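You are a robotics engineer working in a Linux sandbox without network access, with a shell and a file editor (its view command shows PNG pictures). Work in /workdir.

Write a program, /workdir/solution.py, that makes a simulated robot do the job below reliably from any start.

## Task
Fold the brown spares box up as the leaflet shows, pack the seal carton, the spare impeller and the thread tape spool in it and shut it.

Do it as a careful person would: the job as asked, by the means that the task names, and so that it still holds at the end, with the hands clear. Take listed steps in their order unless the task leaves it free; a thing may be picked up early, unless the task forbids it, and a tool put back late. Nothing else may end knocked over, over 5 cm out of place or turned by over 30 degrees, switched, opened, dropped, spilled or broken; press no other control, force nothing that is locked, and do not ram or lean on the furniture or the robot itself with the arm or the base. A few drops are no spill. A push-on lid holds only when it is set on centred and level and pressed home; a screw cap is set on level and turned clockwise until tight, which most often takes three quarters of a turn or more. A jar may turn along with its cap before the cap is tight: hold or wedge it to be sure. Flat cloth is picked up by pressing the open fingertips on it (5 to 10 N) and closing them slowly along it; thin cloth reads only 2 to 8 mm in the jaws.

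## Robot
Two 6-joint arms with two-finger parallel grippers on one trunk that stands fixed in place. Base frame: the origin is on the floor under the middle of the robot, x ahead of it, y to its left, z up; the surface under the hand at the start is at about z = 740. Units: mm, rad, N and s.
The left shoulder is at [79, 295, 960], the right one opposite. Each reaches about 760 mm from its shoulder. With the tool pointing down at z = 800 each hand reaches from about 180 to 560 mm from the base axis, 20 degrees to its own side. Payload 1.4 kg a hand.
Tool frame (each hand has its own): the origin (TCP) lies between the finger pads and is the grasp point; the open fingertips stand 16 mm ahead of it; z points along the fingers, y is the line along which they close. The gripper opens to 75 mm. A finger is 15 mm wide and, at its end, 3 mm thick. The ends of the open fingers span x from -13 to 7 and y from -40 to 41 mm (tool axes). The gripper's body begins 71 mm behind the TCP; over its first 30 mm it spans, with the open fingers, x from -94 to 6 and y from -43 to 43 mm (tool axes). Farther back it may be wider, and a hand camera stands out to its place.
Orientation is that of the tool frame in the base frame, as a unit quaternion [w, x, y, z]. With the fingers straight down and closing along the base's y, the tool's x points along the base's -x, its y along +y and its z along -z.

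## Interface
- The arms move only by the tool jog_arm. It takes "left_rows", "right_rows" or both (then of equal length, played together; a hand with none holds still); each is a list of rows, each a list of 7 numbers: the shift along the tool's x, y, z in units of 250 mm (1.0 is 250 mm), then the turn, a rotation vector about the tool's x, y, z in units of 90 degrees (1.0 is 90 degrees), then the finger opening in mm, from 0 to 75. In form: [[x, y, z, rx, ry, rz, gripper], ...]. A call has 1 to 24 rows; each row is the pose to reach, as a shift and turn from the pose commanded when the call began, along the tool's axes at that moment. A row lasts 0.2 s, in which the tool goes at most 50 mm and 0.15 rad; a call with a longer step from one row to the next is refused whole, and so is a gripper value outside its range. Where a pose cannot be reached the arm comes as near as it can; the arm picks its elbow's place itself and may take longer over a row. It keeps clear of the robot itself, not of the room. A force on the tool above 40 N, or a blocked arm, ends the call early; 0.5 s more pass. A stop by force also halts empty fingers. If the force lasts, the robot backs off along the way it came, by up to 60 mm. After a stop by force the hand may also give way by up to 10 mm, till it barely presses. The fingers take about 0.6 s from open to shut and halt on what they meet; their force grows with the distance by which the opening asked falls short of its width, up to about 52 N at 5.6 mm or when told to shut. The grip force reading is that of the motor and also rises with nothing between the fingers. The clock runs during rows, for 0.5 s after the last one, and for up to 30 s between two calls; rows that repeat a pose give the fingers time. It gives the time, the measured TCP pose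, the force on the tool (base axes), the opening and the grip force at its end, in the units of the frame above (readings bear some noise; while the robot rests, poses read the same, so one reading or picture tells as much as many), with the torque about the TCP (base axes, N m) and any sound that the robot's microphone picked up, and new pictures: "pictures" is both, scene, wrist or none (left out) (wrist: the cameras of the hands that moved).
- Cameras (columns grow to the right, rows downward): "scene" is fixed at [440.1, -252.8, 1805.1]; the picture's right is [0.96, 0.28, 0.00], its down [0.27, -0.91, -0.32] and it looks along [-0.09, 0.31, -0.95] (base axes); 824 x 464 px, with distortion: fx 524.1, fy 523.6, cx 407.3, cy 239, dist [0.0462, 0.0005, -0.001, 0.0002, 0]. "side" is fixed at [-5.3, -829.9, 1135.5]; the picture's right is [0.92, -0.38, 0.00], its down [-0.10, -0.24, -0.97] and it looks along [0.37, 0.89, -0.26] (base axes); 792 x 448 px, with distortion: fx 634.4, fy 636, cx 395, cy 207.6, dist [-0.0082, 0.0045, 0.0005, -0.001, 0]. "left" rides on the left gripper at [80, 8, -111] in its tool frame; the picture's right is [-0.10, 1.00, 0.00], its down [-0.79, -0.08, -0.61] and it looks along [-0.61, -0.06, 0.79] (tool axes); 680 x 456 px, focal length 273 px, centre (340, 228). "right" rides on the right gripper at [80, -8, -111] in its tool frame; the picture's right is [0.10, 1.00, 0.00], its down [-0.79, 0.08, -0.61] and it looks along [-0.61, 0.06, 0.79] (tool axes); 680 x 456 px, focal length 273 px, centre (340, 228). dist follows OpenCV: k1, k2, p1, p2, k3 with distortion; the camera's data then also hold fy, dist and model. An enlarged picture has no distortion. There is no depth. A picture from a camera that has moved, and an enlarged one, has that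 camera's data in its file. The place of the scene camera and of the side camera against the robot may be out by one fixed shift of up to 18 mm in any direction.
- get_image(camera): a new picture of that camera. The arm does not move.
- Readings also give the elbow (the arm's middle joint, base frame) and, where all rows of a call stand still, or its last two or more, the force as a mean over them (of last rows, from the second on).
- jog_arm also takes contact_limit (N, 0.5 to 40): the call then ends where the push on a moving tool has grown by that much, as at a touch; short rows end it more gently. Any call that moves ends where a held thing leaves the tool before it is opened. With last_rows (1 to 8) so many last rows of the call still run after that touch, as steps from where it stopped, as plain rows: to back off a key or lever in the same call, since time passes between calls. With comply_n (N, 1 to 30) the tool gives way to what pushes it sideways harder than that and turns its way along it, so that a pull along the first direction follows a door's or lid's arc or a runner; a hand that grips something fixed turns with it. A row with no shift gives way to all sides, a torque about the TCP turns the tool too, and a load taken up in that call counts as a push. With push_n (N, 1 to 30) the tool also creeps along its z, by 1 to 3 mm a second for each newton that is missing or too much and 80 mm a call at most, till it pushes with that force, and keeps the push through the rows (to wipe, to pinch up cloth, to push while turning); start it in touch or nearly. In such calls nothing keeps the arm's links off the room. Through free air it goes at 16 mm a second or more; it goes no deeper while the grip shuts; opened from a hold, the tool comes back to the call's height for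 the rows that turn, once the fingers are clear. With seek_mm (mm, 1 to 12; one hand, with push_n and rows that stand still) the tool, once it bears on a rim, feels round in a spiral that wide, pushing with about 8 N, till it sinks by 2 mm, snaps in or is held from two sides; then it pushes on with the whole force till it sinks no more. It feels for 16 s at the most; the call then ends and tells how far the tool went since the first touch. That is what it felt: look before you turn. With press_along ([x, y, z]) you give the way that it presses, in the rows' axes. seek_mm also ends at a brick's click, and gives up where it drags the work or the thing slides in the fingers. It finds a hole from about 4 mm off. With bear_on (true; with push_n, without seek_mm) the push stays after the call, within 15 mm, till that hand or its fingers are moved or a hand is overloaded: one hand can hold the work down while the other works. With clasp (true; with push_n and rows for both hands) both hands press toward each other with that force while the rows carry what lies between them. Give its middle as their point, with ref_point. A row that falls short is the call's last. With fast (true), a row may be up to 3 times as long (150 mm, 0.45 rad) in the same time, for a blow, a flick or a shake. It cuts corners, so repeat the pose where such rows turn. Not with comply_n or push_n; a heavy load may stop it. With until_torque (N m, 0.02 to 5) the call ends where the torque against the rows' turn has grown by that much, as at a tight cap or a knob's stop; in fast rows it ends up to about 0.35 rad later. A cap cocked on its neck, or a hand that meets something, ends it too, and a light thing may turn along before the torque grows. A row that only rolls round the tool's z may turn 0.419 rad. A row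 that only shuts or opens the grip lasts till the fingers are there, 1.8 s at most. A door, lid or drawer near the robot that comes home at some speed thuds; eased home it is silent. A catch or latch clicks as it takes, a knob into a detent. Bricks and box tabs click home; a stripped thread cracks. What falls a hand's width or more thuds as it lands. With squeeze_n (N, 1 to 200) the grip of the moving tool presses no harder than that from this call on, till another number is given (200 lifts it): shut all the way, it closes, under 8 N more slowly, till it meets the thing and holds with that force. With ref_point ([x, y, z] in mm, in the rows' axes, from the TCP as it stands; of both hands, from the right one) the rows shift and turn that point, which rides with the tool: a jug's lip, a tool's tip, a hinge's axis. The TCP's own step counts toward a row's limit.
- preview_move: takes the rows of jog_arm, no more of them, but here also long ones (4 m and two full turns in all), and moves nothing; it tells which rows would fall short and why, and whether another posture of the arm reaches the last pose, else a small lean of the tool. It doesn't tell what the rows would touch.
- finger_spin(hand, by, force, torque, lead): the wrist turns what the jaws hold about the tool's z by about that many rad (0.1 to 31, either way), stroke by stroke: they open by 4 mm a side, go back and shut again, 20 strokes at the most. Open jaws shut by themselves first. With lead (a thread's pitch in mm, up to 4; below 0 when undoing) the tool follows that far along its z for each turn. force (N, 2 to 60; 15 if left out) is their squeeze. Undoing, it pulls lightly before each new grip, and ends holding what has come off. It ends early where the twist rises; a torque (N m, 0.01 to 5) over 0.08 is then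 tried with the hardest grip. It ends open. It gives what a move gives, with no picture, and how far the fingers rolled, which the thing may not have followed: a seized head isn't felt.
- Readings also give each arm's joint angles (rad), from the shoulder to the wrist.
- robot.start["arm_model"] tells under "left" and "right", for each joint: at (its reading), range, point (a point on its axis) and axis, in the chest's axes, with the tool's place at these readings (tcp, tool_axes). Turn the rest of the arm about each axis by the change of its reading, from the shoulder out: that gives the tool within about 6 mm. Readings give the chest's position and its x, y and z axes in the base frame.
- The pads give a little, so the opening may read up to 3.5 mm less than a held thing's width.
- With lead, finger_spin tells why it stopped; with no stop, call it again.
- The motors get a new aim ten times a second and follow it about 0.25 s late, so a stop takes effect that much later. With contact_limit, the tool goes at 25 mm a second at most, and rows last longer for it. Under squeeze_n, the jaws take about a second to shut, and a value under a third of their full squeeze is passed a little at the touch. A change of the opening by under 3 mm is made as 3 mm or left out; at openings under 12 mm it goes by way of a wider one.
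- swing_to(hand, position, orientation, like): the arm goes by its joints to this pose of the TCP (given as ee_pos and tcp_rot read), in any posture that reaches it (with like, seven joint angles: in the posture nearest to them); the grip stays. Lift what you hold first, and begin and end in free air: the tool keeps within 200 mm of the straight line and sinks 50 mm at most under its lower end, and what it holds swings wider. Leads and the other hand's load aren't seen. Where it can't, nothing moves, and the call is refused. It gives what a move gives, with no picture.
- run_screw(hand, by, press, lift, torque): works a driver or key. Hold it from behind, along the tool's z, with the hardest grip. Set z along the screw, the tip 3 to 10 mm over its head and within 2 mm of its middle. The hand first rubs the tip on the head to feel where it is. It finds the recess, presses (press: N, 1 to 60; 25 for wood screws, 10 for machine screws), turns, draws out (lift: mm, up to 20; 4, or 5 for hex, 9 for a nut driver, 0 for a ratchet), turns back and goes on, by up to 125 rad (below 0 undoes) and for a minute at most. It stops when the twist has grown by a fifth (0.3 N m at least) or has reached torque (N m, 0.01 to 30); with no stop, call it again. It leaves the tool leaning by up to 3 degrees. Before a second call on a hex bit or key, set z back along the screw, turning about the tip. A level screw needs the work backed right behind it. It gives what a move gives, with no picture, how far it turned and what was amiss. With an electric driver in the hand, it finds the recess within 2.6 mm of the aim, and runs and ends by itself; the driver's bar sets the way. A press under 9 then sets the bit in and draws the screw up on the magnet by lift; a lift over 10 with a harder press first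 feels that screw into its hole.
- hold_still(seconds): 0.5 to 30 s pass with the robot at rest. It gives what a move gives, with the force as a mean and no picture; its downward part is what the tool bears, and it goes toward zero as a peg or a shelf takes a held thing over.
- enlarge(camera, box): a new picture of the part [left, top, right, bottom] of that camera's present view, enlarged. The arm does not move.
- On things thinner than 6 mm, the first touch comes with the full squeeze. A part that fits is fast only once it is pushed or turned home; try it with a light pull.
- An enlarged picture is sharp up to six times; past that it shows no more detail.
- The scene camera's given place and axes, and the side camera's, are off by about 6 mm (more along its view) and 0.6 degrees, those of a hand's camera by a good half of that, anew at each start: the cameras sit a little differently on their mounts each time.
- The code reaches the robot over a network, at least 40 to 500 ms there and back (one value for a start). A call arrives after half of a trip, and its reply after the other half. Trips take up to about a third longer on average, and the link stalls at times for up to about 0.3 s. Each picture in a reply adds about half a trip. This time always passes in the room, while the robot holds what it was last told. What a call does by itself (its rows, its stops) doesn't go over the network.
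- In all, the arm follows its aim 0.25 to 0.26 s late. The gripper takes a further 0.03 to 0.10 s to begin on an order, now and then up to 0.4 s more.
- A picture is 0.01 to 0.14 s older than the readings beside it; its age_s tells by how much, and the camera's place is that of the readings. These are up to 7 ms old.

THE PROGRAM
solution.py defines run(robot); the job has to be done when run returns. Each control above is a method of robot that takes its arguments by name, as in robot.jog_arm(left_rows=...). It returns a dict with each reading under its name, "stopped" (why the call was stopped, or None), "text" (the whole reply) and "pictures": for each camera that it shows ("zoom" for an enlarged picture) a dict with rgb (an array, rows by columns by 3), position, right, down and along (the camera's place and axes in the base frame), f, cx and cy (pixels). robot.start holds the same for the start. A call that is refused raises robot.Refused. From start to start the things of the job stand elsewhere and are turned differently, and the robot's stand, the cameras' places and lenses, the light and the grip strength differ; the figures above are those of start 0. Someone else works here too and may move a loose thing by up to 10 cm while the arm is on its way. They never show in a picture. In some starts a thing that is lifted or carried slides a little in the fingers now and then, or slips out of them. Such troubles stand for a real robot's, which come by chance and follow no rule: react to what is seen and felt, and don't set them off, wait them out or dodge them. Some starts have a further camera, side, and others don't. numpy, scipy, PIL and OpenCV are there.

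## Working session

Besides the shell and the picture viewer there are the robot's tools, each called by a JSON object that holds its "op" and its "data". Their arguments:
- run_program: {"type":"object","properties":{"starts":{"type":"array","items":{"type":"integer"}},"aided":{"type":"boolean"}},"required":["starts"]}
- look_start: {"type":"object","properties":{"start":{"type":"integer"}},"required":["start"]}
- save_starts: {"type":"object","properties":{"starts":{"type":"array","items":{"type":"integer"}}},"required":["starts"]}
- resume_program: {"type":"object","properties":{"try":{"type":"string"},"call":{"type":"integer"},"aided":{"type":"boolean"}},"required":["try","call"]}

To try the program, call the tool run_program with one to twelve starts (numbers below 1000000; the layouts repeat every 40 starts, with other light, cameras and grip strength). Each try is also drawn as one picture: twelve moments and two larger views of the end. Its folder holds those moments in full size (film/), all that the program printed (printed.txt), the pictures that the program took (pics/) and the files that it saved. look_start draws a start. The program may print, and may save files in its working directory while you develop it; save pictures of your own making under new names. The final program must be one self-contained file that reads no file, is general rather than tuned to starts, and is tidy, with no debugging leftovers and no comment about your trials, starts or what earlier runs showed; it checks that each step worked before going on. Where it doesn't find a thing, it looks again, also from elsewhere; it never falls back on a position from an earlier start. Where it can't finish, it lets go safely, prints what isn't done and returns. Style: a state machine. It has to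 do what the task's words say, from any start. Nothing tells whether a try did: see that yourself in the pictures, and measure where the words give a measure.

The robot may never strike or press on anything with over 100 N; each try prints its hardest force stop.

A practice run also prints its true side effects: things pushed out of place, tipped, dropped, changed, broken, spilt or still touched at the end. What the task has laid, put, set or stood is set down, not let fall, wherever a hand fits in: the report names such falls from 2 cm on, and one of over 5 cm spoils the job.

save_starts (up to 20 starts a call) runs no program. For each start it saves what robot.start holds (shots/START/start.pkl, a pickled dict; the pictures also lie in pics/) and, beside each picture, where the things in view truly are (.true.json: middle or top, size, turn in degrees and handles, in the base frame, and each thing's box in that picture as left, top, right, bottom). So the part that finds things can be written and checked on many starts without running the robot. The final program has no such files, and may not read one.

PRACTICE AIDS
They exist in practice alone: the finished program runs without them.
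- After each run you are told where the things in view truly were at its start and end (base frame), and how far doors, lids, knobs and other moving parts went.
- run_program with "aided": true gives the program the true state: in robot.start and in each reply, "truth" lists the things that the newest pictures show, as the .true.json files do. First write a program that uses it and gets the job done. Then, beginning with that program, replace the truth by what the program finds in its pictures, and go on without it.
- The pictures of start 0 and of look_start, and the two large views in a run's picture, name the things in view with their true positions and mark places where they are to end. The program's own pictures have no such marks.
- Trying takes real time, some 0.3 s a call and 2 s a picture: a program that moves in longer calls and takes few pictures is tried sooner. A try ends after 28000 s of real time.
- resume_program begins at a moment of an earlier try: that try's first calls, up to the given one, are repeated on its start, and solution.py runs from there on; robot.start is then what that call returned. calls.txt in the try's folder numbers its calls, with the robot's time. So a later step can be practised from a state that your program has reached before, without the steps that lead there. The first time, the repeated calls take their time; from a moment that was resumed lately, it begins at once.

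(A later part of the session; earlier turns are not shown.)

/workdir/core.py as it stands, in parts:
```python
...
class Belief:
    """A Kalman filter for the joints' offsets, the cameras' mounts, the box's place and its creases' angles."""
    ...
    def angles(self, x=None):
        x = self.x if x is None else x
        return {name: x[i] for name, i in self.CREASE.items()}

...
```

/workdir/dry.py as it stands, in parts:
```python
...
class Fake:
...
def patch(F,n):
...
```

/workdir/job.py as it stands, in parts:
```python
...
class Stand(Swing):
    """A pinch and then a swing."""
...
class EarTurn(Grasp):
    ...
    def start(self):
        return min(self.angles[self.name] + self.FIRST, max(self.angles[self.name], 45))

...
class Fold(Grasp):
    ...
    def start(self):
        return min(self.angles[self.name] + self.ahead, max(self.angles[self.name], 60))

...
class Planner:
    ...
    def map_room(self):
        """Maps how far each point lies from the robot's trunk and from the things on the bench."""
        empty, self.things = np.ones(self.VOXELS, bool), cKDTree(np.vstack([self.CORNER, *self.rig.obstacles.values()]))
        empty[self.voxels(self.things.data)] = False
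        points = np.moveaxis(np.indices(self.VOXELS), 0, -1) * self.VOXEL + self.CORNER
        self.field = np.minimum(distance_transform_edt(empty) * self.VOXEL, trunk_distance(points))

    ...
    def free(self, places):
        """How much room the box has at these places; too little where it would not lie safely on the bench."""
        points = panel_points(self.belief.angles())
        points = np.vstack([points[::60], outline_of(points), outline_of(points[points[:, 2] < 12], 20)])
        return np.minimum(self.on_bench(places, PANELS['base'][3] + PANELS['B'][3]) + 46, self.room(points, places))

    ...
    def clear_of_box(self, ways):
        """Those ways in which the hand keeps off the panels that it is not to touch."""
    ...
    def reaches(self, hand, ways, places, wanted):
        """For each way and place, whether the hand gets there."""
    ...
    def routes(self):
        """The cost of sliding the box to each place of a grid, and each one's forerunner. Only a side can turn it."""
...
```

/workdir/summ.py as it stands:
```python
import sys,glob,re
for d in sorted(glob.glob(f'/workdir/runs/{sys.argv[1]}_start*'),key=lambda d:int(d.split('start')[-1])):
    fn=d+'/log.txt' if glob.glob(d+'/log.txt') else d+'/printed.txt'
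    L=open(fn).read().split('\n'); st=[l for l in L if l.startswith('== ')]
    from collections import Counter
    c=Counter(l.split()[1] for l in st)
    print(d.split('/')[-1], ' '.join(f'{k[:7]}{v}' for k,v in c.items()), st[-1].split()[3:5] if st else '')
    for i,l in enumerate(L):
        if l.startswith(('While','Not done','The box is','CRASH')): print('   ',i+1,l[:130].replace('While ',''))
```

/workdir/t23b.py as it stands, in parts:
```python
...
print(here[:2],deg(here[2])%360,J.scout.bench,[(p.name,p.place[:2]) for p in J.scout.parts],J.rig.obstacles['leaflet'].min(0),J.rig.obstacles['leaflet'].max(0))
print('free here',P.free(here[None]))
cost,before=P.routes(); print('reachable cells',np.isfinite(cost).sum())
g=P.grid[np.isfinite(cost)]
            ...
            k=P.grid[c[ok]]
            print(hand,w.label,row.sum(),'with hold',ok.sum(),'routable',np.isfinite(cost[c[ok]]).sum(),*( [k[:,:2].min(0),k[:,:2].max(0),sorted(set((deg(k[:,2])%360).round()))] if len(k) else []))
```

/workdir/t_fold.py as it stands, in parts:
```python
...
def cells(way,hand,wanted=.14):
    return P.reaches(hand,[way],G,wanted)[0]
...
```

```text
truly, at the start (base frame, mm): brown spares box middle [356.0, 301.0, 741.0], turned -19.0 degrees; seal carton middle [328.0, -12.0, 752.0], turned 31.0 degrees; brown spares box inside top [357.0, 302.0, 743.0], turned -19.0 degrees; spare impeller middle [425.0, -43.0, 751.0], turned -162.0 degrees; thread tape spool middle [535.0, 109.0, 749.0], turned 55.0 degrees; brown spares box front wall middle [325.0, 212.0, 741.0], turned to -0.0 degrees (shut 90.0, open 0.0); brown spares box wall top middle [315.0, 182.0, 741.0], turned to -0.0 degrees (shut 90.0, open 0.0); brown spares box left front ear middle [218.0, 251.0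, 741.0], turned to -0.0 degrees (shut 90.0, open 0.0); brown spares box left side middle [248.0, 338.0, 741.0], turned to -0.0 degrees (shut 90.0, open 0.0); brown spares box inner wall middle [305.0, 154.0, 741.0], turned to -0.0 degrees (shut 90.0, open 0.0); brown spares box right front ear middle [434.0, 176.0, 741.0], turned to -0.0 degrees (shut 90.0, open 0.0); brown spares box back wall middle [387.0, 390.0, 741.0], turned to -0.0 degrees (shut 90.0, open 0.0); brown spares box right side middle [464.0, 263.0, 741.0], turned to -0.0 degrees (shut 90.0, open 0.0); brown spares box left back ear middle [279.0, 425.0, 741.0], turned to 0.0 degrees (shut 90.0, open 0.0); brown spares box right back ear middle [494.0, 351.0, 741.0], turned to 0.0 degrees (shut 90.0, open 0.0); brown spares box lid middle [416.0, 474.0, 741.0], turned to -0.0 degrees (shut 90.0, open 0.0)
truly, at the end (base frame, mm): brown spares box inside top [398.0, 238.0, 743.0], turned 28.0 degrees; brown spares box back wall middle [367.0, 297.0, 769.0], turned to 87.8 degrees (shut 90.0, open 0.0); brown spares box lid middle [395.0, 243.0, 794.0], turned to 94.6 degrees (shut 90.0, open 0.0); brown spares box left lid wing middle [323.0, 203.0, 773.0], turned to 88.2 degrees (shut 90.0, open 0.0); brown spares box left side middle [322.0, 197.0, 769.0], turned to 89.7 degrees (shut 90.0, open 0.0); brown spares box right side middle [475.0, 277.0, 769.0], turned to 89.7 degrees (shut 90.0, open 0.0); brown spares box wall top middle [428.0, 180.0, 797.0], turned to 80.1 degrees (shut 90.0, open 0.0); brown spares box lid flap middle [424.0, 188.0, 768.0], turned to 85.2 degrees (shut 90.0, open 0.0); brown spares box inner wall middle [426.0, 184.0, 771.0], turned to 99.1 degrees (shut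 90.0, open 0.0); brown spares box front wall middle [429.0, 178.0, 769.0], turned to 89.6 degrees (shut 90.0, open 0.0)
truly, parts that move: brown spares box front wall turns from 90 (shut) to 0 (open) degrees: -0 at the start, -0.7 to 90.5 on the way, 89.6 at the end; brown spares box wall top turns from 90 (shut) to 0 (open) degrees: -0 at the start, -1.2 to 97.9 on the way, 80.1 at the end; brown spares box left front ear turns from 90 (shut) to 0 (open) degrees: -0 at the start, -21.3 to 147.7 on the way, 89.6 at the end; brown spares box left side turns from 90 (shut) to 0 (open) degrees: -0 at the start, -0 to 145.6 on the way, 89.7 at the end; brown spares box inner wall turns from 90 (shut) to 0 (open) degrees: -0 at the start, -0 to 109.8 on the way, 99.1 at the end; brown spares box right front ear turns from 90 (shut) to 0 (open) degrees: -0 at the start, -32.5 to 147.9 on the way, 89.6 at the end; brown spares box back wall turns from 90 (shut) to 0 (open) degrees: -0 at the start, -0.9 to 90.4 on the way, 87.8 at the end; brown spares box right side turns from 90 (shut) to 0 (open) degrees: -0 at the start, -0 to 149.4 on the way, 89.7 at the end
While folding the wings and the flap: a move was stopped: out of reach.
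While folding the wings and the flap: a move was stopped: out of reach.
While folding the wings and the flap: a move was stopped: out of reach.
The box is folded, packed and shut.

start 230: the program ran to its end; ended at 1846 s after 878 calls; force stops 0; side effects: none; picture: runs/110_start230/film.png
truly, at the start (base frame, mm): brown spares box middle [515.0, 197.0, 741.0], turned -156.0 degrees; seal carton middle [398.0, -28.0, 752.0], turned 117.0 degrees; brown spares box inside top [516.0, 196.0, 743.0], turned -156.0 degrees; spare impeller middle [440.0, -151.0, 751.0], turned -142.0 degrees; thread tape spool middle [747.0, -69.0, 749.0], turned 166.0 degrees; brown spares box right side middle [411.0, 151.0, 741.0], turned to -0.0 degrees (shut 90.0, open 0.0); brown spares box right front ear middle [374.0, 236.0, 741.0], turned to -0.0 degrees (shut 90.0, open 0.0); brown spares box right back ear middle [449.0, 67.0, 741.0], turned to 0.0 degrees (shut 90.0, open 0.0); brown spares box right lid wing middle [497.0, -14.0, 741.0], turned to 0.0 degrees (shut 90.0, open 0.0); brown spares box front wall middle [477.0, 284.0, 741.0], turned to -0.0 degrees (shut 90.0, open 0.0); brown spares box back wall middle [554.0, 111.0, 741.0], turned to -0.0 degrees (shut 90.0, open 0.0); brown spares box wall top middle [465.0, 312.0, 741.0], turned to -0.0 degrees (shut 90.0, open 0.0); brown spares box inner wall middle [452.0, 340.0, 741.0], turned to -0.0 degrees (shut 90.0, open 0.0); brown spares box lid middle [590.0, 30.0, 741.0], turned to -0.0 degrees (shut 90.0, open 0.0); brown spares box lid flap middle [624.0, -47.0, 741.0], turned to -0.0 degrees (shut 90.0, open 0.0); brown spares box left side middle [620.0, 244.0, 741.0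], turned to -0.0 degrees (shut 90.0, open 0.0)
truly, at the end (base frame, mm): brown spares box middle [435.0, -199.0, 741.0], turned 161.0 degrees; seal carton middle [492.0, -206.0, 755.0], turned -105.0 degrees; brown spares box inside top [435.0, -201.0, 743.0], turned 161.0 degrees; spare impeller middle [435.0, -218.0, 754.0], turned -176.0 degrees; thread tape spool middle [401.0, -177.0, 752.0], turned -121.0 degrees; brown spares box right back ear middle [361.0, -241.0, 769.0], turned to 89.5 degrees (shut 90.0, open 0.0); brown spares box back wall middle [414.0, -264.0, 769.0], turned to 87.9 degrees (shut 90.0, open 0.0); brown spares box left back ear middle [469.0, -278.0, 769.0], turned to 89.5 degrees (shut 90.0, open 0.0); brown spares box lid middle [433.0, -206.0, 793.0], turned to 95.2 degrees (shut 90.0, open 0.0); brown spares box right lid wing middle [356.0, -178.0, 773.0], turned to 88.8 degrees (shut 90.0, open 0.0); brown spares box right side middle [353.0, -172.0, 769.0], turned to 89.8 degrees (shut 90.0, open 0.0); brown spares box left lid wing middle [512.0, -231.0, 773.0], turned to 88.9 degrees (shut 90.0, open 0.0); brown spares box left side middle [517.0, -227.0, 769.0], turned to 89.8 degrees (shut 90.0, open 0.0); brown spares box wall top middle [456.0, -139.0, 797.0], turned to 82.5 degrees (shut 90.0, open 0.0); brown spares box right front ear middle [402.0, -121.0, 769.0], turned to 89.6 degrees (shut 90.0, open 0.0); brown spares box lid flap middle [453.0, -147.0, 767.0], turned to 84.6 degrees (shut 90.0, open 0.0)
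truly, parts that move: brown spares box right side turns from 90 (shut) to 0 (open) degrees: -0 at the start, -0 to 146.8 on the way, 89.8 at the end; brown spares box right front ear turns from 90 (shut) to 0 (open) degrees: -0 at the start, -24.7 to 147.8 on the way, 89.6 at the end; brown spares box right back ear turns from 90 (shut) to 0 (open) degrees: 0 at the start, -25 to 147.3 on the way, 89.5 at the end; brown spares box right lid wing turns from 90 (shut) to 0 (open) degrees: 0 at the start, 0 to 149 on the way, 88.8 at the end; brown spares box front wall turns from 90 (shut) to 0 (open) degrees: -0 at the start, -1.2 to 90.4 on the way, 89.5 at the end; brown spares box back wall turns from 90 (shut) to 0 (open) degrees: -0 at the start, -1.1 to 90.4 on the way, 87.9 at the end; brown spares box wall top turns from 90 (shut) to 0 (open) degrees: -0 at the start, -1.2 to 96.9 on the way, 82.5 at the end; brown spares box inner wall turns from 90 (shut) to 0 (open) degrees: -0 at the start, -0 to 99.8 on the way, 96.7 at the end
While packing the parts: the thread tape spool is not between the fingers.
The box is folded, packed and shut.

start 231: the program ran to its end; ended at 1828 s after 875 calls; force stops 0; side effects: none; picture: runs/110_start231/film.png
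truly, at the start (base frame, mm): brown spares box middle [516.0, 100.0, 741.0], turned 34.0 degrees; seal carton middle [406.0, -158.0, 752.0], turned -45.0 degrees; brown spares box inside top [515.0, 102.0, 743.0], turned 34.0 degrees; spare impeller middle [485.0, -219.0, 751.0], turned -169.0 degrees; thread tape spool middle [742.0, -187.0, 749.0], turned 93.0 degrees; brown spares box left back ear middle [370.0, 114.0, 741.0], turned to 0.0 degrees (shut 90.0, open 0.0); brown spares box left lid wing middle [327.0, 199.0, 741.0], turned to 0.0 degrees (shut 90.0, open 0.0); brown spares box left side middle [421.0, 37.0, 741.0], turned to -0.0 degrees (shut 90.0, open 0.0); brown spares box back wall middle [464.0, 179.0, 741.0], turned to -0.0 degrees (shut 90.0, open 0.0); brown spares box lid middle [414.0, 253.0, 741.0], turned to -0.0 degrees (shut 90.0, open 0.0); brown spares box lid flap middle [368.0, 323.0, 741.0], turned to 0.0 degrees (shut 90.0, open 0.0); brown spares box left front ear middle [472.0, -40.0, 741.0], turned to -0.0 degrees (shut 90.0, open 0.0); brown spares box right lid wing middle [498.0, 312.0, 741.0], turned to 0.0 degrees (shut 90.0, open 0.0); brown spares box front wall middle [568.0, 22.0, 741.0], turned to -0.0 degrees (shut 90.0, open 0.0); brown spares box right back ear middle [560.0, 240.0, 741.0], turned to 0.0 degrees (shut 90.0, open 0.0); brown spares box wall top middle [585.0, -4.0, 741.0], turned to -0.0 degrees (shut 90.0, open 0.0)
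truly, at the end (base frame, mm): brown spares box inside top [446.0, 200.0, 743.0], turned 14.0 degrees; brown spares box back wall middle [431.0, 264.0, 769.0], turned to 87.8 degrees (shut 90.0, open 0.0); brown spares box lid middle [445.0, 206.0, 794.0], turned to 94.5 degrees (shut 90.0, open 0.0); brown spares box left side middle [362.0, 178.0, 769.0], turned to 89.7 degrees (shut 90.0, open 0.0); brown spares box right lid wing middle [526.0, 223.0, 773.0], turned to 88.2 degrees (shut 90.0, open 0.0); brown spares box right side middle [531.0, 219.0, 769.0], turned to 89.7 degrees (shut 90.0, open 0.0); brown spares box wall top middle [462.0, 137.0, 797.0], turned to 80.3 degrees (shut 90.0, open 0.0); brown spares box lid flap middle [460.0, 145.0, 768.0], turned to 85.3 degrees (shut 90.0, open 0.0); brown spares box inner wall middle [461.0, 141.0, 771.0], turned to 98.9 degrees (shut 90.0, open 0.0); brown spares box front wall middle [462.0, 134.0, 769.0], turned to 89.6 degrees (shut 90.0, open 0.0)
truly, parts that move: brown spares box left back ear turns from 90 (shut) to 0 (open) degrees: 0 at the start, -14.2 to 147.8 on the way, 89.5 at the end; brown spares box left lid wing turns from 90 (shut) to 0 (open) degrees: 0 at the start, 0 to 148.7 on the way, 88.8 at the end; brown spares box left side turns from 90 (shut) to 0 (open) degrees: -0 at the start, -0 to 143 on the way, 89.7 at the end; brown spares box back wall turns from 90 (shut) to 0 (open) degrees: -0 at the start, -1.2 to 90.4 on the way, 87.8 at the end; brown spares box lid turns from 90 (shut) to 0 (open) degrees: -0 at the start, -3.3 to 94.5 on the way, 94.5 at the end; brown spares box lid flap turns from 90 (shut) to 0 (open) degrees: 0 at the start, 0 to 122.3 on the way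, 85.3 at the end; brown spares box left front ear turns from 90 (shut) to 0 (open) degrees: -0 at the start, -14 to 147.8 on the way, 89.6 at the end; brown spares box right lid wing turns from 90 (shut) to 0 (open) degrees: 0 at the start, 0 to 147.8 on the way, 88.2 at the end
While packing the parts: the spare impeller is not where it was.
The box is folded, packed and shut.
```

```bash
cd /workdir; python summ.py 110; cut -c1-230 runs/110_start208/log.txt | head -90
```

```text
110_start203 SURVEY1 SIDES4 BACK_EA3 FRONT_E4 FRONT_W2 BACK_WA2 WINGS4 PACK4 SHUT2 ['802', 't=1805']
    173 The box is folded, packed and shut.
110_start204 SURVEY1 SIDES4 BACK_EA3 FRONT_E4 FRONT_W2 BACK_WA2 WINGS4 RECOVER1 PACK4 SHUT2 ['834', 't=1937']
    97 folding the wings and the flap: a move was stopped: out of reach.
    186 The box is folded, packed and shut.
110_start206 SURVEY1 SIDES4 BACK_EA3 FRONT_E4 FRONT_W2 BACK_WA2 WINGS4 PACK4 RECOVER1 SHUT2 ['844', 't=1622']
    147 packing the parts: the right hand cannot reach [435.  77. 797.].
    180 The box is folded, packed and shut.
110_start208 SURVEY1 SIDES10 RECOVER8 ['220', 't=533']
    19 standing the sides up: the seal carton has been moved.
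    29 standing the sides up: there is no place at which the hands reach the box.
    32 standing the sides up: there is no place at which the hands reach the box.
    35 standing the sides up: there is no place at which the hands reach the box.
    38 standing the sides up: there is no place at which the hands reach the box.
    41 standing the sides up: there is no place at which the hands reach the box.
    44 standing the sides up: there is no place at which the hands reach the box.
    47 standing the sides up: there is no place at which the hands reach the box.
    49 Not done: standing the sides up; turning the back ears in; turning the front ears in; rolling the front wall over the ears; raisin
110_start211 SURVEY1 SIDES4 BACK_EA3 FRONT_E4 FRONT_W2 BACK_WA3 RECOVER11 WINGS7 PACK10 ['862', 't=2096']
    103 raising the back wall: the thread tape spool is not where it was.
    139 folding the wings and the flap: a move was stopped: out of reach.
    144 folding the wings and the flap: a move was stopped: out of reach.
    149 folding the wings and the flap: a move was stopped: out of reach.
    183 packing the parts: the thread tape spool is out of reach.
    186 packing the parts: the thread tape spool is out of reach.
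    189 packing the parts: the thread tape spool is out of reach.
    192 packing the parts: the thread tape spool is out of reach.
    195 packing the parts: the thread tape spool is out of reach.
    198 packing the parts: the thread tape spool is out of reach.
    201 packing the parts: the thread tape spool is out of reach.
    203 Not done: packing the parts; shutting the lid
110_start216 SURVEY1 SIDES4 BACK_EA3 FRONT_E4 FRONT_W2 BACK_WA2 WINGS4 PACK5 SHUT2 ['853', 't=1628']
    178 The box is folded, packed and shut.
110_start219 SURVEY1 SIDES5 BACK_EA3 FRONT_E4 FRONT_W2 BACK_WA2 WINGS4 PACK5 RECOVER1 SHUT2 ['907', 't=1693']
    162 packing the parts: the right hand cannot reach [454.  49. 822.].
    194 The box is folded, packed and shut.
110_start223 SURVEY1 SIDES5 BACK_EA3 FRONT_E4 FRONT_W3 RECOVER6 BACK_WA2 WINGS4 PACK10 SHUT2 ['948', 't=2041']
    75 rolling the front wall over the ears: the inner wall is not between the fingers.
    133 packing the parts: the spare impeller is not where it was.
    166 packing the parts: the thread tape spool is not where it was.
    170 packing the parts: the thread tape spool is not where it was.
    174 packing the parts: the thread tape spool is not where it was.
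    178 packing the parts: the thread tape spool has been moved.
    212 The box is folded, packed and shut.
110_start225 SURVEY1 SIDES5 RECOVER1 BACK_EA3 FRONT_E4 FRONT_W2 BACK_WA2 WINGS4 PACK4 SHUT2 ['831', 't=1594']
    5 standing the sides up: the box does not look as expected.
    179 The box is folded, packed and shut.
110_start227 SURVEY1 SIDES4 BACK_EA3 FRONT_E4 FRONT_W2 BACK_WA2 WINGS7 RECOVER3 PACK4 SHUT2 ['798', 't=1621']
    114 folding the wings and the flap: a move was stopped: out of reach.
    119 folding the wings and the flap: a move was stopped: out of reach.
    124 folding the wings and the flap: a move was stopped: out of reach.
    189 The box is folded, packed and shut.
110_start230 SURVEY1 SIDES4 BACK_EA3 FRONT_E4 FRONT_W2 BACK_WA2 WINGS4 PACK10 RECOVER1 SHUT2 ['876', 't=1838']
    155 packing the parts: the thread tape spool is not between the fingers.
    199 The box is folded, packed and shut.
110_start231 SURVEY1 SIDES4 BACK_EA3 FRONT_E4 FRONT_W2 BACK_WA2 WINGS4 PACK9 RECOVER1 SHUT2 ['874', 't=1822']
    124 packing the parts: the spare impeller is not where it was.
    194 The box is folded, packed and shut.
== SURVEY call 0 t=0 box (0,0,0)
  (look002 right 0.88)
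== SIDES call 14 t=38 box (292,139,-3)
plan left ('R', 1, -12, 0, 104) None
pinched (1, -12) R -3.5 2 0.77 0.33 -0.57 0.09 [51.2, 50.9, 50.9, 50.9, 50.9] {'R': 47.0} [292, 143] -2.0
 seen {'R': '17+-4.9'} {'R': 18.7} [291, 144] -2.0
 held 12.43 {'R': 101.7, 'L': 1.1} [280, 141] -2.0 [68.7 -2.3 47.6] F[-1.   2.5  7. ] g1.9/59.3
 seen {'R': '57+-2.6'} {'R': 58.1} [286, 145] -3.0
== SIDES call 54 t=122 box (285,144,-4)
slide left ('R', -1, 0) [280. 380.] 346.48
 seen {} {} [274, 379] -13.0
slide left ('R', 1, 0) [320. 180.] 27.41
 seen {} {} [314, 185] 27.0
plan left ('R', -1, 12, 0, 149) None
 held 20.0 {'R': 149.2, 'RB': -31.7, 'RF': -31.2} [320, 180] 27.0 [54.8 -5.6 23.3] F[ 0.1 -0.7  7. ] g1.9/58.8
 seen {'R': '91+-0.8'} {'R': 88.9, 'RB': -15.5, 'RF': -15.2} [320, 182] 28.0
== SIDES call 96 t=215 box (318,185,28)
aside right seal carton [ 290. -320.]
While standing the sides up: the seal carton has been moved.
== RECOVER call 100 t=228 box (318,185,28)
== SIDES call 110 t=256 box (318,180,27)
aside right thread tape spool [ 290. -320.]
  settle [ 1.7 -1.   0.5] -> [ 1.7 -1.   0.5] 0 calls; trim [0. 0. 0. 0. 0. 0.]
  straddle [ 2.  -0.8  4.1] False [0. 0. 0.]
 picked thread tape spool [543.1 -50.8] 90 0 true [533.0, -60.0, 749.0] yaw 134.0 tilt 0 inbox [  82.4 -311.3    9. ] {} [320, 182] 28.0 [  96.1 -309.2    3.3] F[0.  0.  2.4] g53.1/16.4
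aside right spare impeller [ 390. -320.]
  straddle [-0.8 -0.8  3.7] True [3.7 2.4 0. ]
 picked spare impeller [ 299.5 -102.5] 105 0 true [280.0, -109.0, 751.0] yaw 28.0 tilt 0 inbox [-165.2 -239.8   11. ] {} [320, 182] 28.0 [-146.9 -242.7    3.3] F[-2.2 -0.7  8.1] g50.6/18.4
While standing the sides up: there is no place at which the hands reach the box.
== RECOVER call 152 t=344 box (318,180,27)
== SIDES call 162 t=372 box (318,180,27)
While standing the sides up: there is no place at which the hands reach the box.
== RECOVER call 163 t=372 box (318,180,27)
== SIDES call 174 t=405 box (318,180,27)
While standing the sides up: there is no place at which the hands reach the box.
== RECOVER call 175 t=405 box (318,180,27)
== SIDES call 185 t=436 box (318,180,27)
While standing the sides up: there is no place at which the hands reach the box.
== RECOVER call 186 t=436 box (318,180,27)
== SIDES call 196 t=468 box (318,180,27)
While standing the sides up: there is no place at which the hands reach the box.
== RECOVER call 197 t=468 box (318,180,27)
== SIDES call 207 t=499 box (318,180,27)
While standing the sides up: there is no place at which the hands reach the box.
== RECOVER call 208 t=499 box (318,180,27)
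== SIDES call 219 t=533 box (318,180,27)
While standing the sides up: there is no place at which the hands reach the box.
== RECOVER call 220 t=533 box (318,180,27)
Not done: standing the sides up; turning the back ears in; turning the front ears in; rolling the front wall over the ears; raising the back wall; folding the wings and the flap; packing the parts; shutting the lid
```

```bash
cd /workdir && grep -nE "spool|aside|^==|While|  #|slide|plan" runs/110_start211/log.txt | cut -c1-250 | head -150
```

```text
1:== SURVEY call 0 t=0 box (0,0,0)
2:== SIDES call 15 t=43 box (304,238,-0)
3:plan left ('R', 1, -12, 0, 104) None
8:== SIDES call 54 t=131 box (296,237,-0)
9:slide left ('R', 1, 15) [340. 220.] 29.87
11:plan left ('R', -1, 12, 0, 149) None
14:== SIDES call 83 t=208 box (340,221,29)
15:slide left ('R', -1, 15) [300. 400.] 289.34
17:slide left ('R', -1, 0) [280. 440.] 280.06
19:slide left ('R', -1, 0) [280. 420.] 260.2
21:slide left ('R', -1, 0) [280. 420.] 250.71
23:slide left ('R', -1, 0) [300. 320.] 221.3
25:plan left ('L', -1, -12, 0, 149) None
30:  # 180 stopped in row 2 (left hand): the held thing left the tool; the commanded pose is now the measured one
33:== SIDES call 190 t=460 box (296,316,-138)
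34:== BACK_EARS call 190 t=460 box (296,316,-138)
35:slide left ('L', -1, 0) [280. 460.] -108.24
37:slide left ('L', -1, 0) [280. 440.] -88.45
39:slide left ('L', -1, 0) [300. 440.] -79.01
41:slide left ('L', -1, 0) [340. 300.] -29.92
43:plan left ('LB', -1, 0) ('hold', -150, 300, 36)
46:== BACK_EARS call 249 t=596 box (339,301,-29)
47:plan left ('RB', 1, 0) ('hold', -150, 330, 36)
50:== BACK_EARS call 273 t=669 box (339,300,-30)
51:== FRONT_EARS call 273 t=669 box (339,300,-30)
52:slide left ('L', -1, 0) [380. 300.] -19.51
54:plan left ('I', 1, 12, 0) None
57:== FRONT_EARS call 305 t=752 box (379,299,-20)
58:slide left ('L', 1, 0) [360. 220.] 29.93
60:plan right ('LF', 1, -12) ('hold', 150, 180, 0)
63:== FRONT_EARS call 336 t=846 box (361,223,30)
64:slide left ('R', 1, 0) [280. 140.] 359.73
66:plan right ('RF', -1, 0) ('hold', 205, 90, 0)
69:== FRONT_EARS call 369 t=940 box (284,142,-0)
70:== FRONT_WALL call 369 t=940 box (284,142,-0)
71:slide left ('R', 1, 0) [380. 240.] 69.74
73:slide left ('L', 1, 0) [380. 260.] 129.84
75:slide left ('L', 1, 0) [320. 300.] 158.8
77:plan left ('F', -1, 10, 0) ('hold', 150, 330, -15)
78:  # 414 stopped in row 3 (left hand): the held thing left the tool; the commanded pose is now the measured one
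91:  # 482 stopped in row 11 (left hand): the held thing left the tool; the commanded pose is now the measured one
93:  # 489 heard: click, click
96:== FRONT_WALL call 497 t=1213 box (324,301,158)
97:== BACK_WALL call 497 t=1213 box (324,301,158)
98:aside right thread tape spool [ 290. -444.]
101: picked thread tape spool [477.5 -45.8] 105 0 true [479.0, -58.0, 749.0] yaw -35.0 tilt 0 inbox [-279.   274.6    9. ] {} [333, 292] 157.0 [-272.1  265.7   -4. ] F[3.9 3.  4.8] g52.7/16.3
102:  # 523 heard: thud, thud
103:While raising the back wall: the thread tape spool is not where it was.
104:== RECOVER call 525 t=1264 box (324,301,158)
105:== BACK_WALL call 536 t=1294 box (322,297,158)
106:slide left ('R', 1, 0) [460. 240.] 168.23
108:plan left ('wall', 0, 1, 44) None
112:== BACK_WALL call 566 t=1375 box (454,243,167)
113:== WINGS call 566 t=1375 box (454,243,167)
114:slide left ('L', -1, 0) [420. 180.] 497.47
116:plan right ('LW', -1, 46) ('wall', 0, 1, 0)
120:  # 590 stopped in row 11 (right hand): the held thing left the tool; the commanded pose is now the measured one
124:== WINGS call 605 t=1472 box (422,175,138)
125:slide left ('L', 1, 0) [440. 180.] 447.73
127:plan left ('RW', 1, 46) ('wall', -45, -1, 44)
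134:== WINGS call 646 t=1572 box (440,178,89)
135:slide left ('L', 1, 0) [440. 220.] 408.89
137:plan left ('flap', 1, 16) None
138:  # 660 left hand out of reach, approached as far as the arm can: row 11 (row 11: the arm would meet the robot's body; short by 7.0 mm and 0.0 rad)
139:While folding the wings and the flap: a move was stopped: out of reach.
140:== RECOVER call 660 t=1610 box (442,217,49)
141:== WINGS call 670 t=1634 box (443,215,49)
142:plan left ('flap', 1, 16) None
143:  # 674 left hand out of reach, approached as far as the arm can: row 13 (row 13: the arm would meet the robot's body; short by 3.0 mm and 0.052 rad)
144:While folding the wings and the flap: a move was stopped: out of reach.
145:== RECOVER call 674 t=1650 box (443,215,49)
146:== WINGS call 686 t=1678 box (443,214,49)
147:plan left ('flap', 1, 32) None
148:  # 690 left hand out of reach, approached as far as the arm can: row 12 (row 12: the arm would meet the robot's body; short by 4.0 mm and 0.052 rad)
149:While folding the wings and the flap: a move was stopped: out of reach.
150:== RECOVER call 690 t=1693 box (443,214,49)
151:== WINGS call 702 t=1721 box (442,213,48)
152:plan left ('flap', 1, 0) None
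159:== WINGS call 726 t=1782 box (440,209,48)
160:== PACK call 726 t=1782 box (440,209,48)
161:plan left ('spare impeller', 195, 24, array([-5,  9]), array([-5. , 19.5]), np.float64(8.6), np.float64(8.6)) None
170:== PACK call 763 t=1846 box (442,209,48)
171:plan left ('seal carton', 180, 0, array([-57,   4]), array([-53., -12.]), np.float64(8.0), np.float64(3.2)) None
181:== PACK call 796 t=1900 box (442,210,48)
182:== PACK call 796 t=1900 box (442,210,48)
183:While packing the parts: the thread tape spool is out of reach.
184:== RECOVER call 796 t=1900 box (442,210,48)
185:== PACK call 807 t=1934 box (443,205,49)
186:While packing the parts: the thread tape spool is out of reach.
187:== RECOVER call 807 t=1934 box (443,205,49)
188:== PACK call 818 t=1966 box (443,205,49)
189:While packing the parts: the thread tape spool is out of reach.
190:== RECOVER call 818 t=1966 box (443,205,49)
191:== PACK call 829 t=1999 box (444,205,49)
192:While packing the parts: the thread tape spool is out of reach.
193:== RECOVER call 829 t=1999 box (444,205,49)
194:== PACK call 840 t=2031 box (444,205,49)
195:While packing the parts: the thread tape spool is out of reach.
196:== RECOVER call 840 t=2031 box (444,205,49)
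197:== PACK call 851 t=2064 box (444,205,49)
198:While packing the parts: the thread tape spool is out of reach.
199:== RECOVER call 851 t=2064 box (444,205,49)
200:== PACK call 862 t=2096 box (444,206,49)
201:While packing the parts: the thread tape spool is out of reach.
202:== RECOVER call 862 t=2096 box (444,206,49)
```

```bash
cd /workdir && cat > t_b.py <<'EOF'
from dry import *
import sys
env=pickle.load(open('/workdir/state/env.pkl','rb'))
for dd in sorted(glob.glob('/workdir/runs/*_start*')):
    fs=sorted(glob.glob(dd+'/s*.pkl'),key=lambda f:int(f.split('/s')[-1][:-4]))
    if len(fs)<3 or int(dd.split('/')[-1][:3])<98: continue
    try: J,n,_=pickle.load(open(fs[1],'rb'))
    except Exception as e: continue
    s=int(dd.split('start')[-1]); 
    if J.scout.bench is not None: print(s%40,s,J.scout.bench[0],env[s%40][0])
EOF
python t_b.py | sort -n | awk '{printf "%s | ", $0} END {print ""}'; ls runs/110_start211/pics | head -20
```

```text
0 0 [ 200. -412.] 196.0 | 0 120 [ 200. -412.] 196.0 | 0 120 [ 200. -412.] 196.0 | 3 203 [ 196. -416.] 202.0 | 4 204 [ 312. -464.] 298.0 | 6 206 [ 248. -552.] 250.0 | 8 128 [ 204. -412.] 157.0 | 8 208 [ 160. -420.] 157.0 | 11 211 [ 196. -544.] 196.0 | 15 135 [ 248. -512.] 247.0 | 15 135 [ 248. -512.] 247.0 | 15 135 [ 248. -512.] 247.0 | 15 135 [ 248. -512.] 247.0 | 15 135 [ 248. -512.] 247.0 | 16 216 [ 256. -464.] 250.0 | 17 137 [ 296. -420.] 298.0 | 19 139 [ 248. -516.] 247.0 | 19 19 [ 244. -516.] 247.0 | 19 219 [ 248. -520.] 247.0 | 21 21 [ 196. -464.] 199.0 | 22 22 [ 168. -560.] 175.0 | 23 143 [ 244. -420.] 247.0 | 23 223 [ 244. -412.] 247.0 | 23 23 [ 244. -412.] 247.0 | 24 24 [ 208. -360.] 199.0 | 25 225 [ 208. -408.] 199.0 | 26 26 [ 240. -564.] 247.0 | 27 227 [ 200. -364.] 199.0 | 27 27 [ 200. -364.] 199.0 | 28 148 [ 292.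 -520.] 298.0 | 28 28 [ 292. -520.] 298.0 | 29 29 [ 288. -464.] 298.0 | 30 230 [ 348. -412.] 349.0 | 30 30 [ 348. -412.] 349.0 | 31 231 [ 348. -504.] 352.0 | 31 31 [ 348. -504.] 352.0 | 32 152 [ 164. -516.] 151.0 | 32 32 [ 156. -512.] 151.0 | 33 33 [ 192. -564.] 202.0 | 34 34 [ 244. -508.] 247.0 | 35 155 [ 252. -404.] 250.0 | 35 35 [ 252. -372.] 250.0 | 36 156 [ 344. -408.] 346.0 | 36 36 [ 352. -408.] 346.0 | 37 37 [ 252. -516.] 247.0 | 38 38 [ 268. -476.] 250.0 | 39 39 [ 288. -424.] 295.0 | 
000_left.json
000_left.png
000_right.json
000_right.png
000_scene.json
000_scene.png
000_side.json
000_side.png
008_scene.json
008_scene.png
011_left.json
011_left.png
016_right.json
016_right.png
020_scene.json
020_scene.png
021_scene.json
021_scene.png
025_left.json
025_left.png
```

View /workdir/runs/110_start211/film.png

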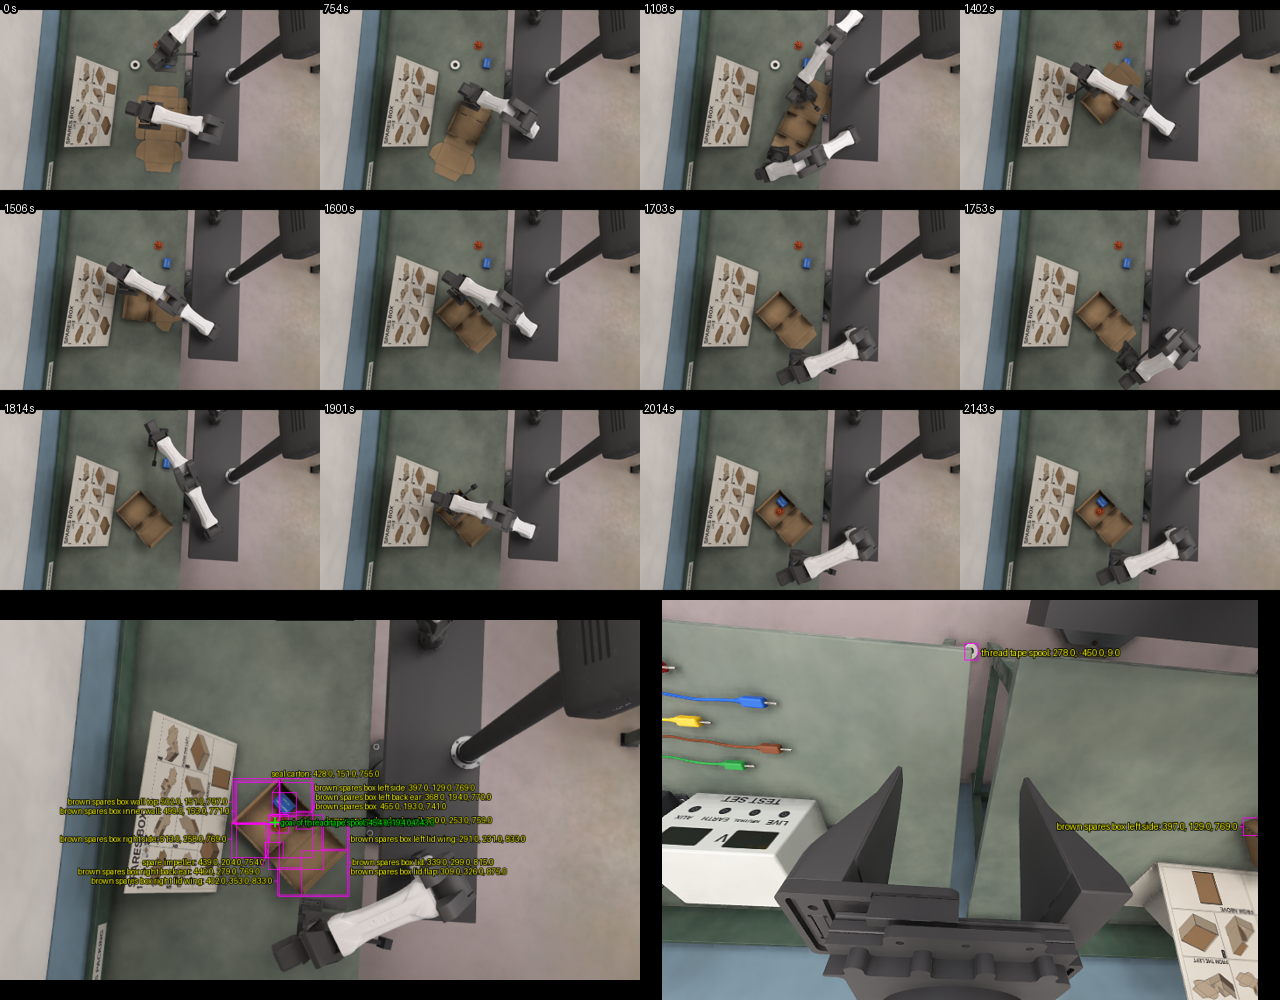

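```bash
cd /workdir; cat > t208.py <<'EOF'
from dry import *
n=8; F=Fake(n); patch(F,n)
J,d=start(F,'/workdir/runs/110_start208/s162.pkl',aided=False,dump=False)
P=J.folder.planner; P.map_room(); ang=J.belief.angles(); here=J.belief.x[Belief.BOX]
print(here[:2],deg(here[2])%360,J.scout.bench,[(p.name,p.place[:2],p.moved_aside) for p in J.scout.parts],J.rig.obstacles['leaflet'].min(0),J.rig.obstacles['leaflet'].max(0))
print('free here',P.free(here[None]), deg(J.belief.x[:12]))
cost,before=P.routes(); print('reachable cells',np.isfinite(cost).sum())
g=P.grid[np.isfinite(cost)]
for yaw in sorted(set((deg(g[:,2])%360).round())): k=g[(deg(g[:,2])%360).round()==yaw]; print(yaw,len(k),k[:,:2].min(0),k[:,:2].max(0))
ways=P.clear_of_box([Stand('L',side,lean,149) for side in (1,-1) for lean in (-12,0,12,25,35)])
room=P.free(P.grid); cells=np.flatnonzero(room>16)
for hand in HANDS:
    W=P.reaches(hand,ways,P.grid[cells],.09)
    for w,row in zip(ways,W):
        if row.any():
            c=cells[row]; k=P.grid[c]
            print(hand,w.label,row.sum(),'routable',np.isfinite(cost[c]).sum(),*( [k[:,:2].min(0),k[:,:2].max(0),[int(a) for a in sorted(set((deg(k[:,2])%360).round()))]] if len(k) else []))
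EOF
python t208.py; grep -E "slide|plan|aside|While" runs/101_start128/log.txt | head -24 | cut -c1-120
```

```text
[318.5 179.8] 27.029902303726757 [[ 160. -420.]
 [ 780.  742.]] [('spare impeller', array([ 384.8, -320.5]), True), ('seal carton', array([ 417.3, -156.9]), True), ('thread tape spool', array([ 284.6, -323.4]), True)] [450.6   7.2 740. ] [ 744.9  462.6 1005. ]
free here [38.] [ 1.6 -0.1  0.1 -1.4  1.9 -0.4  2.1 -0.3 -2.2 -2.2  1.1  0.2]
reachable cells 570
7.0 90 [260. -80.] [340. 420.]
17.0 85 [280.  60.] [380. 420.]
27.0 36 [320.  60.] [380. 340.]
37.0 8 [340.  80.] [360. 180.]
237.0 1 [480. 540.] [480. 540.]
247.0 2 [460. 540.] [460. 560.]
257.0 8 [360. 540.] [460. 560.]
267.0 15 [320. 540.] [460. 560.]
277.0 28 [280. 520.] [460. 560.]
287.0 21 [300. 500.] [460. 540.]
297.0 11 [300. 480.] [380. 520.]
307.0 9 [300. 460.] [380. 500.]
317.0 13 [280. 400.] [360. 480.]
327.0 16 [ 280. -100.] [340. 440.]
337.0 46 [260. -80.] [340. 440.]
347.0 70 [260. -80.] [340. 440.]
357.0 111 [240. -80.] [340. 420.]
left ('L', 1, 0, 0, 149) 8 routable 0 [280. 380.] [380. 560.] [127, 137, 147, 157, 177]
left ('L', 1, 12, 0, 149) 6 routable 0 [300. 460.] [300. 520.] [157, 167]
left ('L', -1, -12, 0, 149) 3 routable 2 [280. 260.] [340. 500.] [177, 307]
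left ('L', -1, 0, 0, 149) 6 routable 2 [280. 180.] [380. 500.] [187, 297, 307]
left ('L', -1, 12, 0, 149) 14 routable 1 [280. 160.] [380. 500.] [187, 197, 207, 287]
right ('L', 1, 12, 0, 149) 4 routable 0 [300.  40.] [320.  80.] [147, 157]
plan left ('R', 1, -12, 0, 104) None
slide left ('R', -1, 0) [300. 420.] 336.84
slide left ('R', -1, -30) [340. 500.] 306.98
plan left ('R', 1, 12, 0, 149) None
aside right seal carton [ 290. -312.]
aside right thread tape spool [ 390. -312.]
aside right spare impeller [ 490. -312.]
slide left ('R', -1, 0) [320. 320.] -3.15
slide left ('R', 1, 15) [400.  20.] 36.62
slide left ('R', 1, 15) [420.   0.] 46.55
plan left ('L', 1, 12, 0, 149) None
slide right ('L', 1, 0) [420.   0.] 387.4
plan left ('RB', 1, 0) ('hold', -150, 150, 0)
slide left ('L', 1, 0) [380.  60.] 367.77
plan left ('LB', -1, 0) ('hold', -150, 150, -15)
plan right ('I', 1, 12, 0) None
plan right ('LF', 1, 0) ('hold', 205, 150, 0)
slide left ('L', 1, 0) [360.  40.] 8.15
plan right ('RF', -1, -12) ('hold', 205, 150, 0)
plan right ('F', 1, 10, 0) ('hold', 150, 210, -15)
plan left ('flap', -1, 0, 0, 124) None
slide right ('L', -1, 0) [440. -40.] 28.42
plan left ('RW', -1, 12, 0, 149) None
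slide right ('L', 1, -30) [600. -80.] 101.04
```

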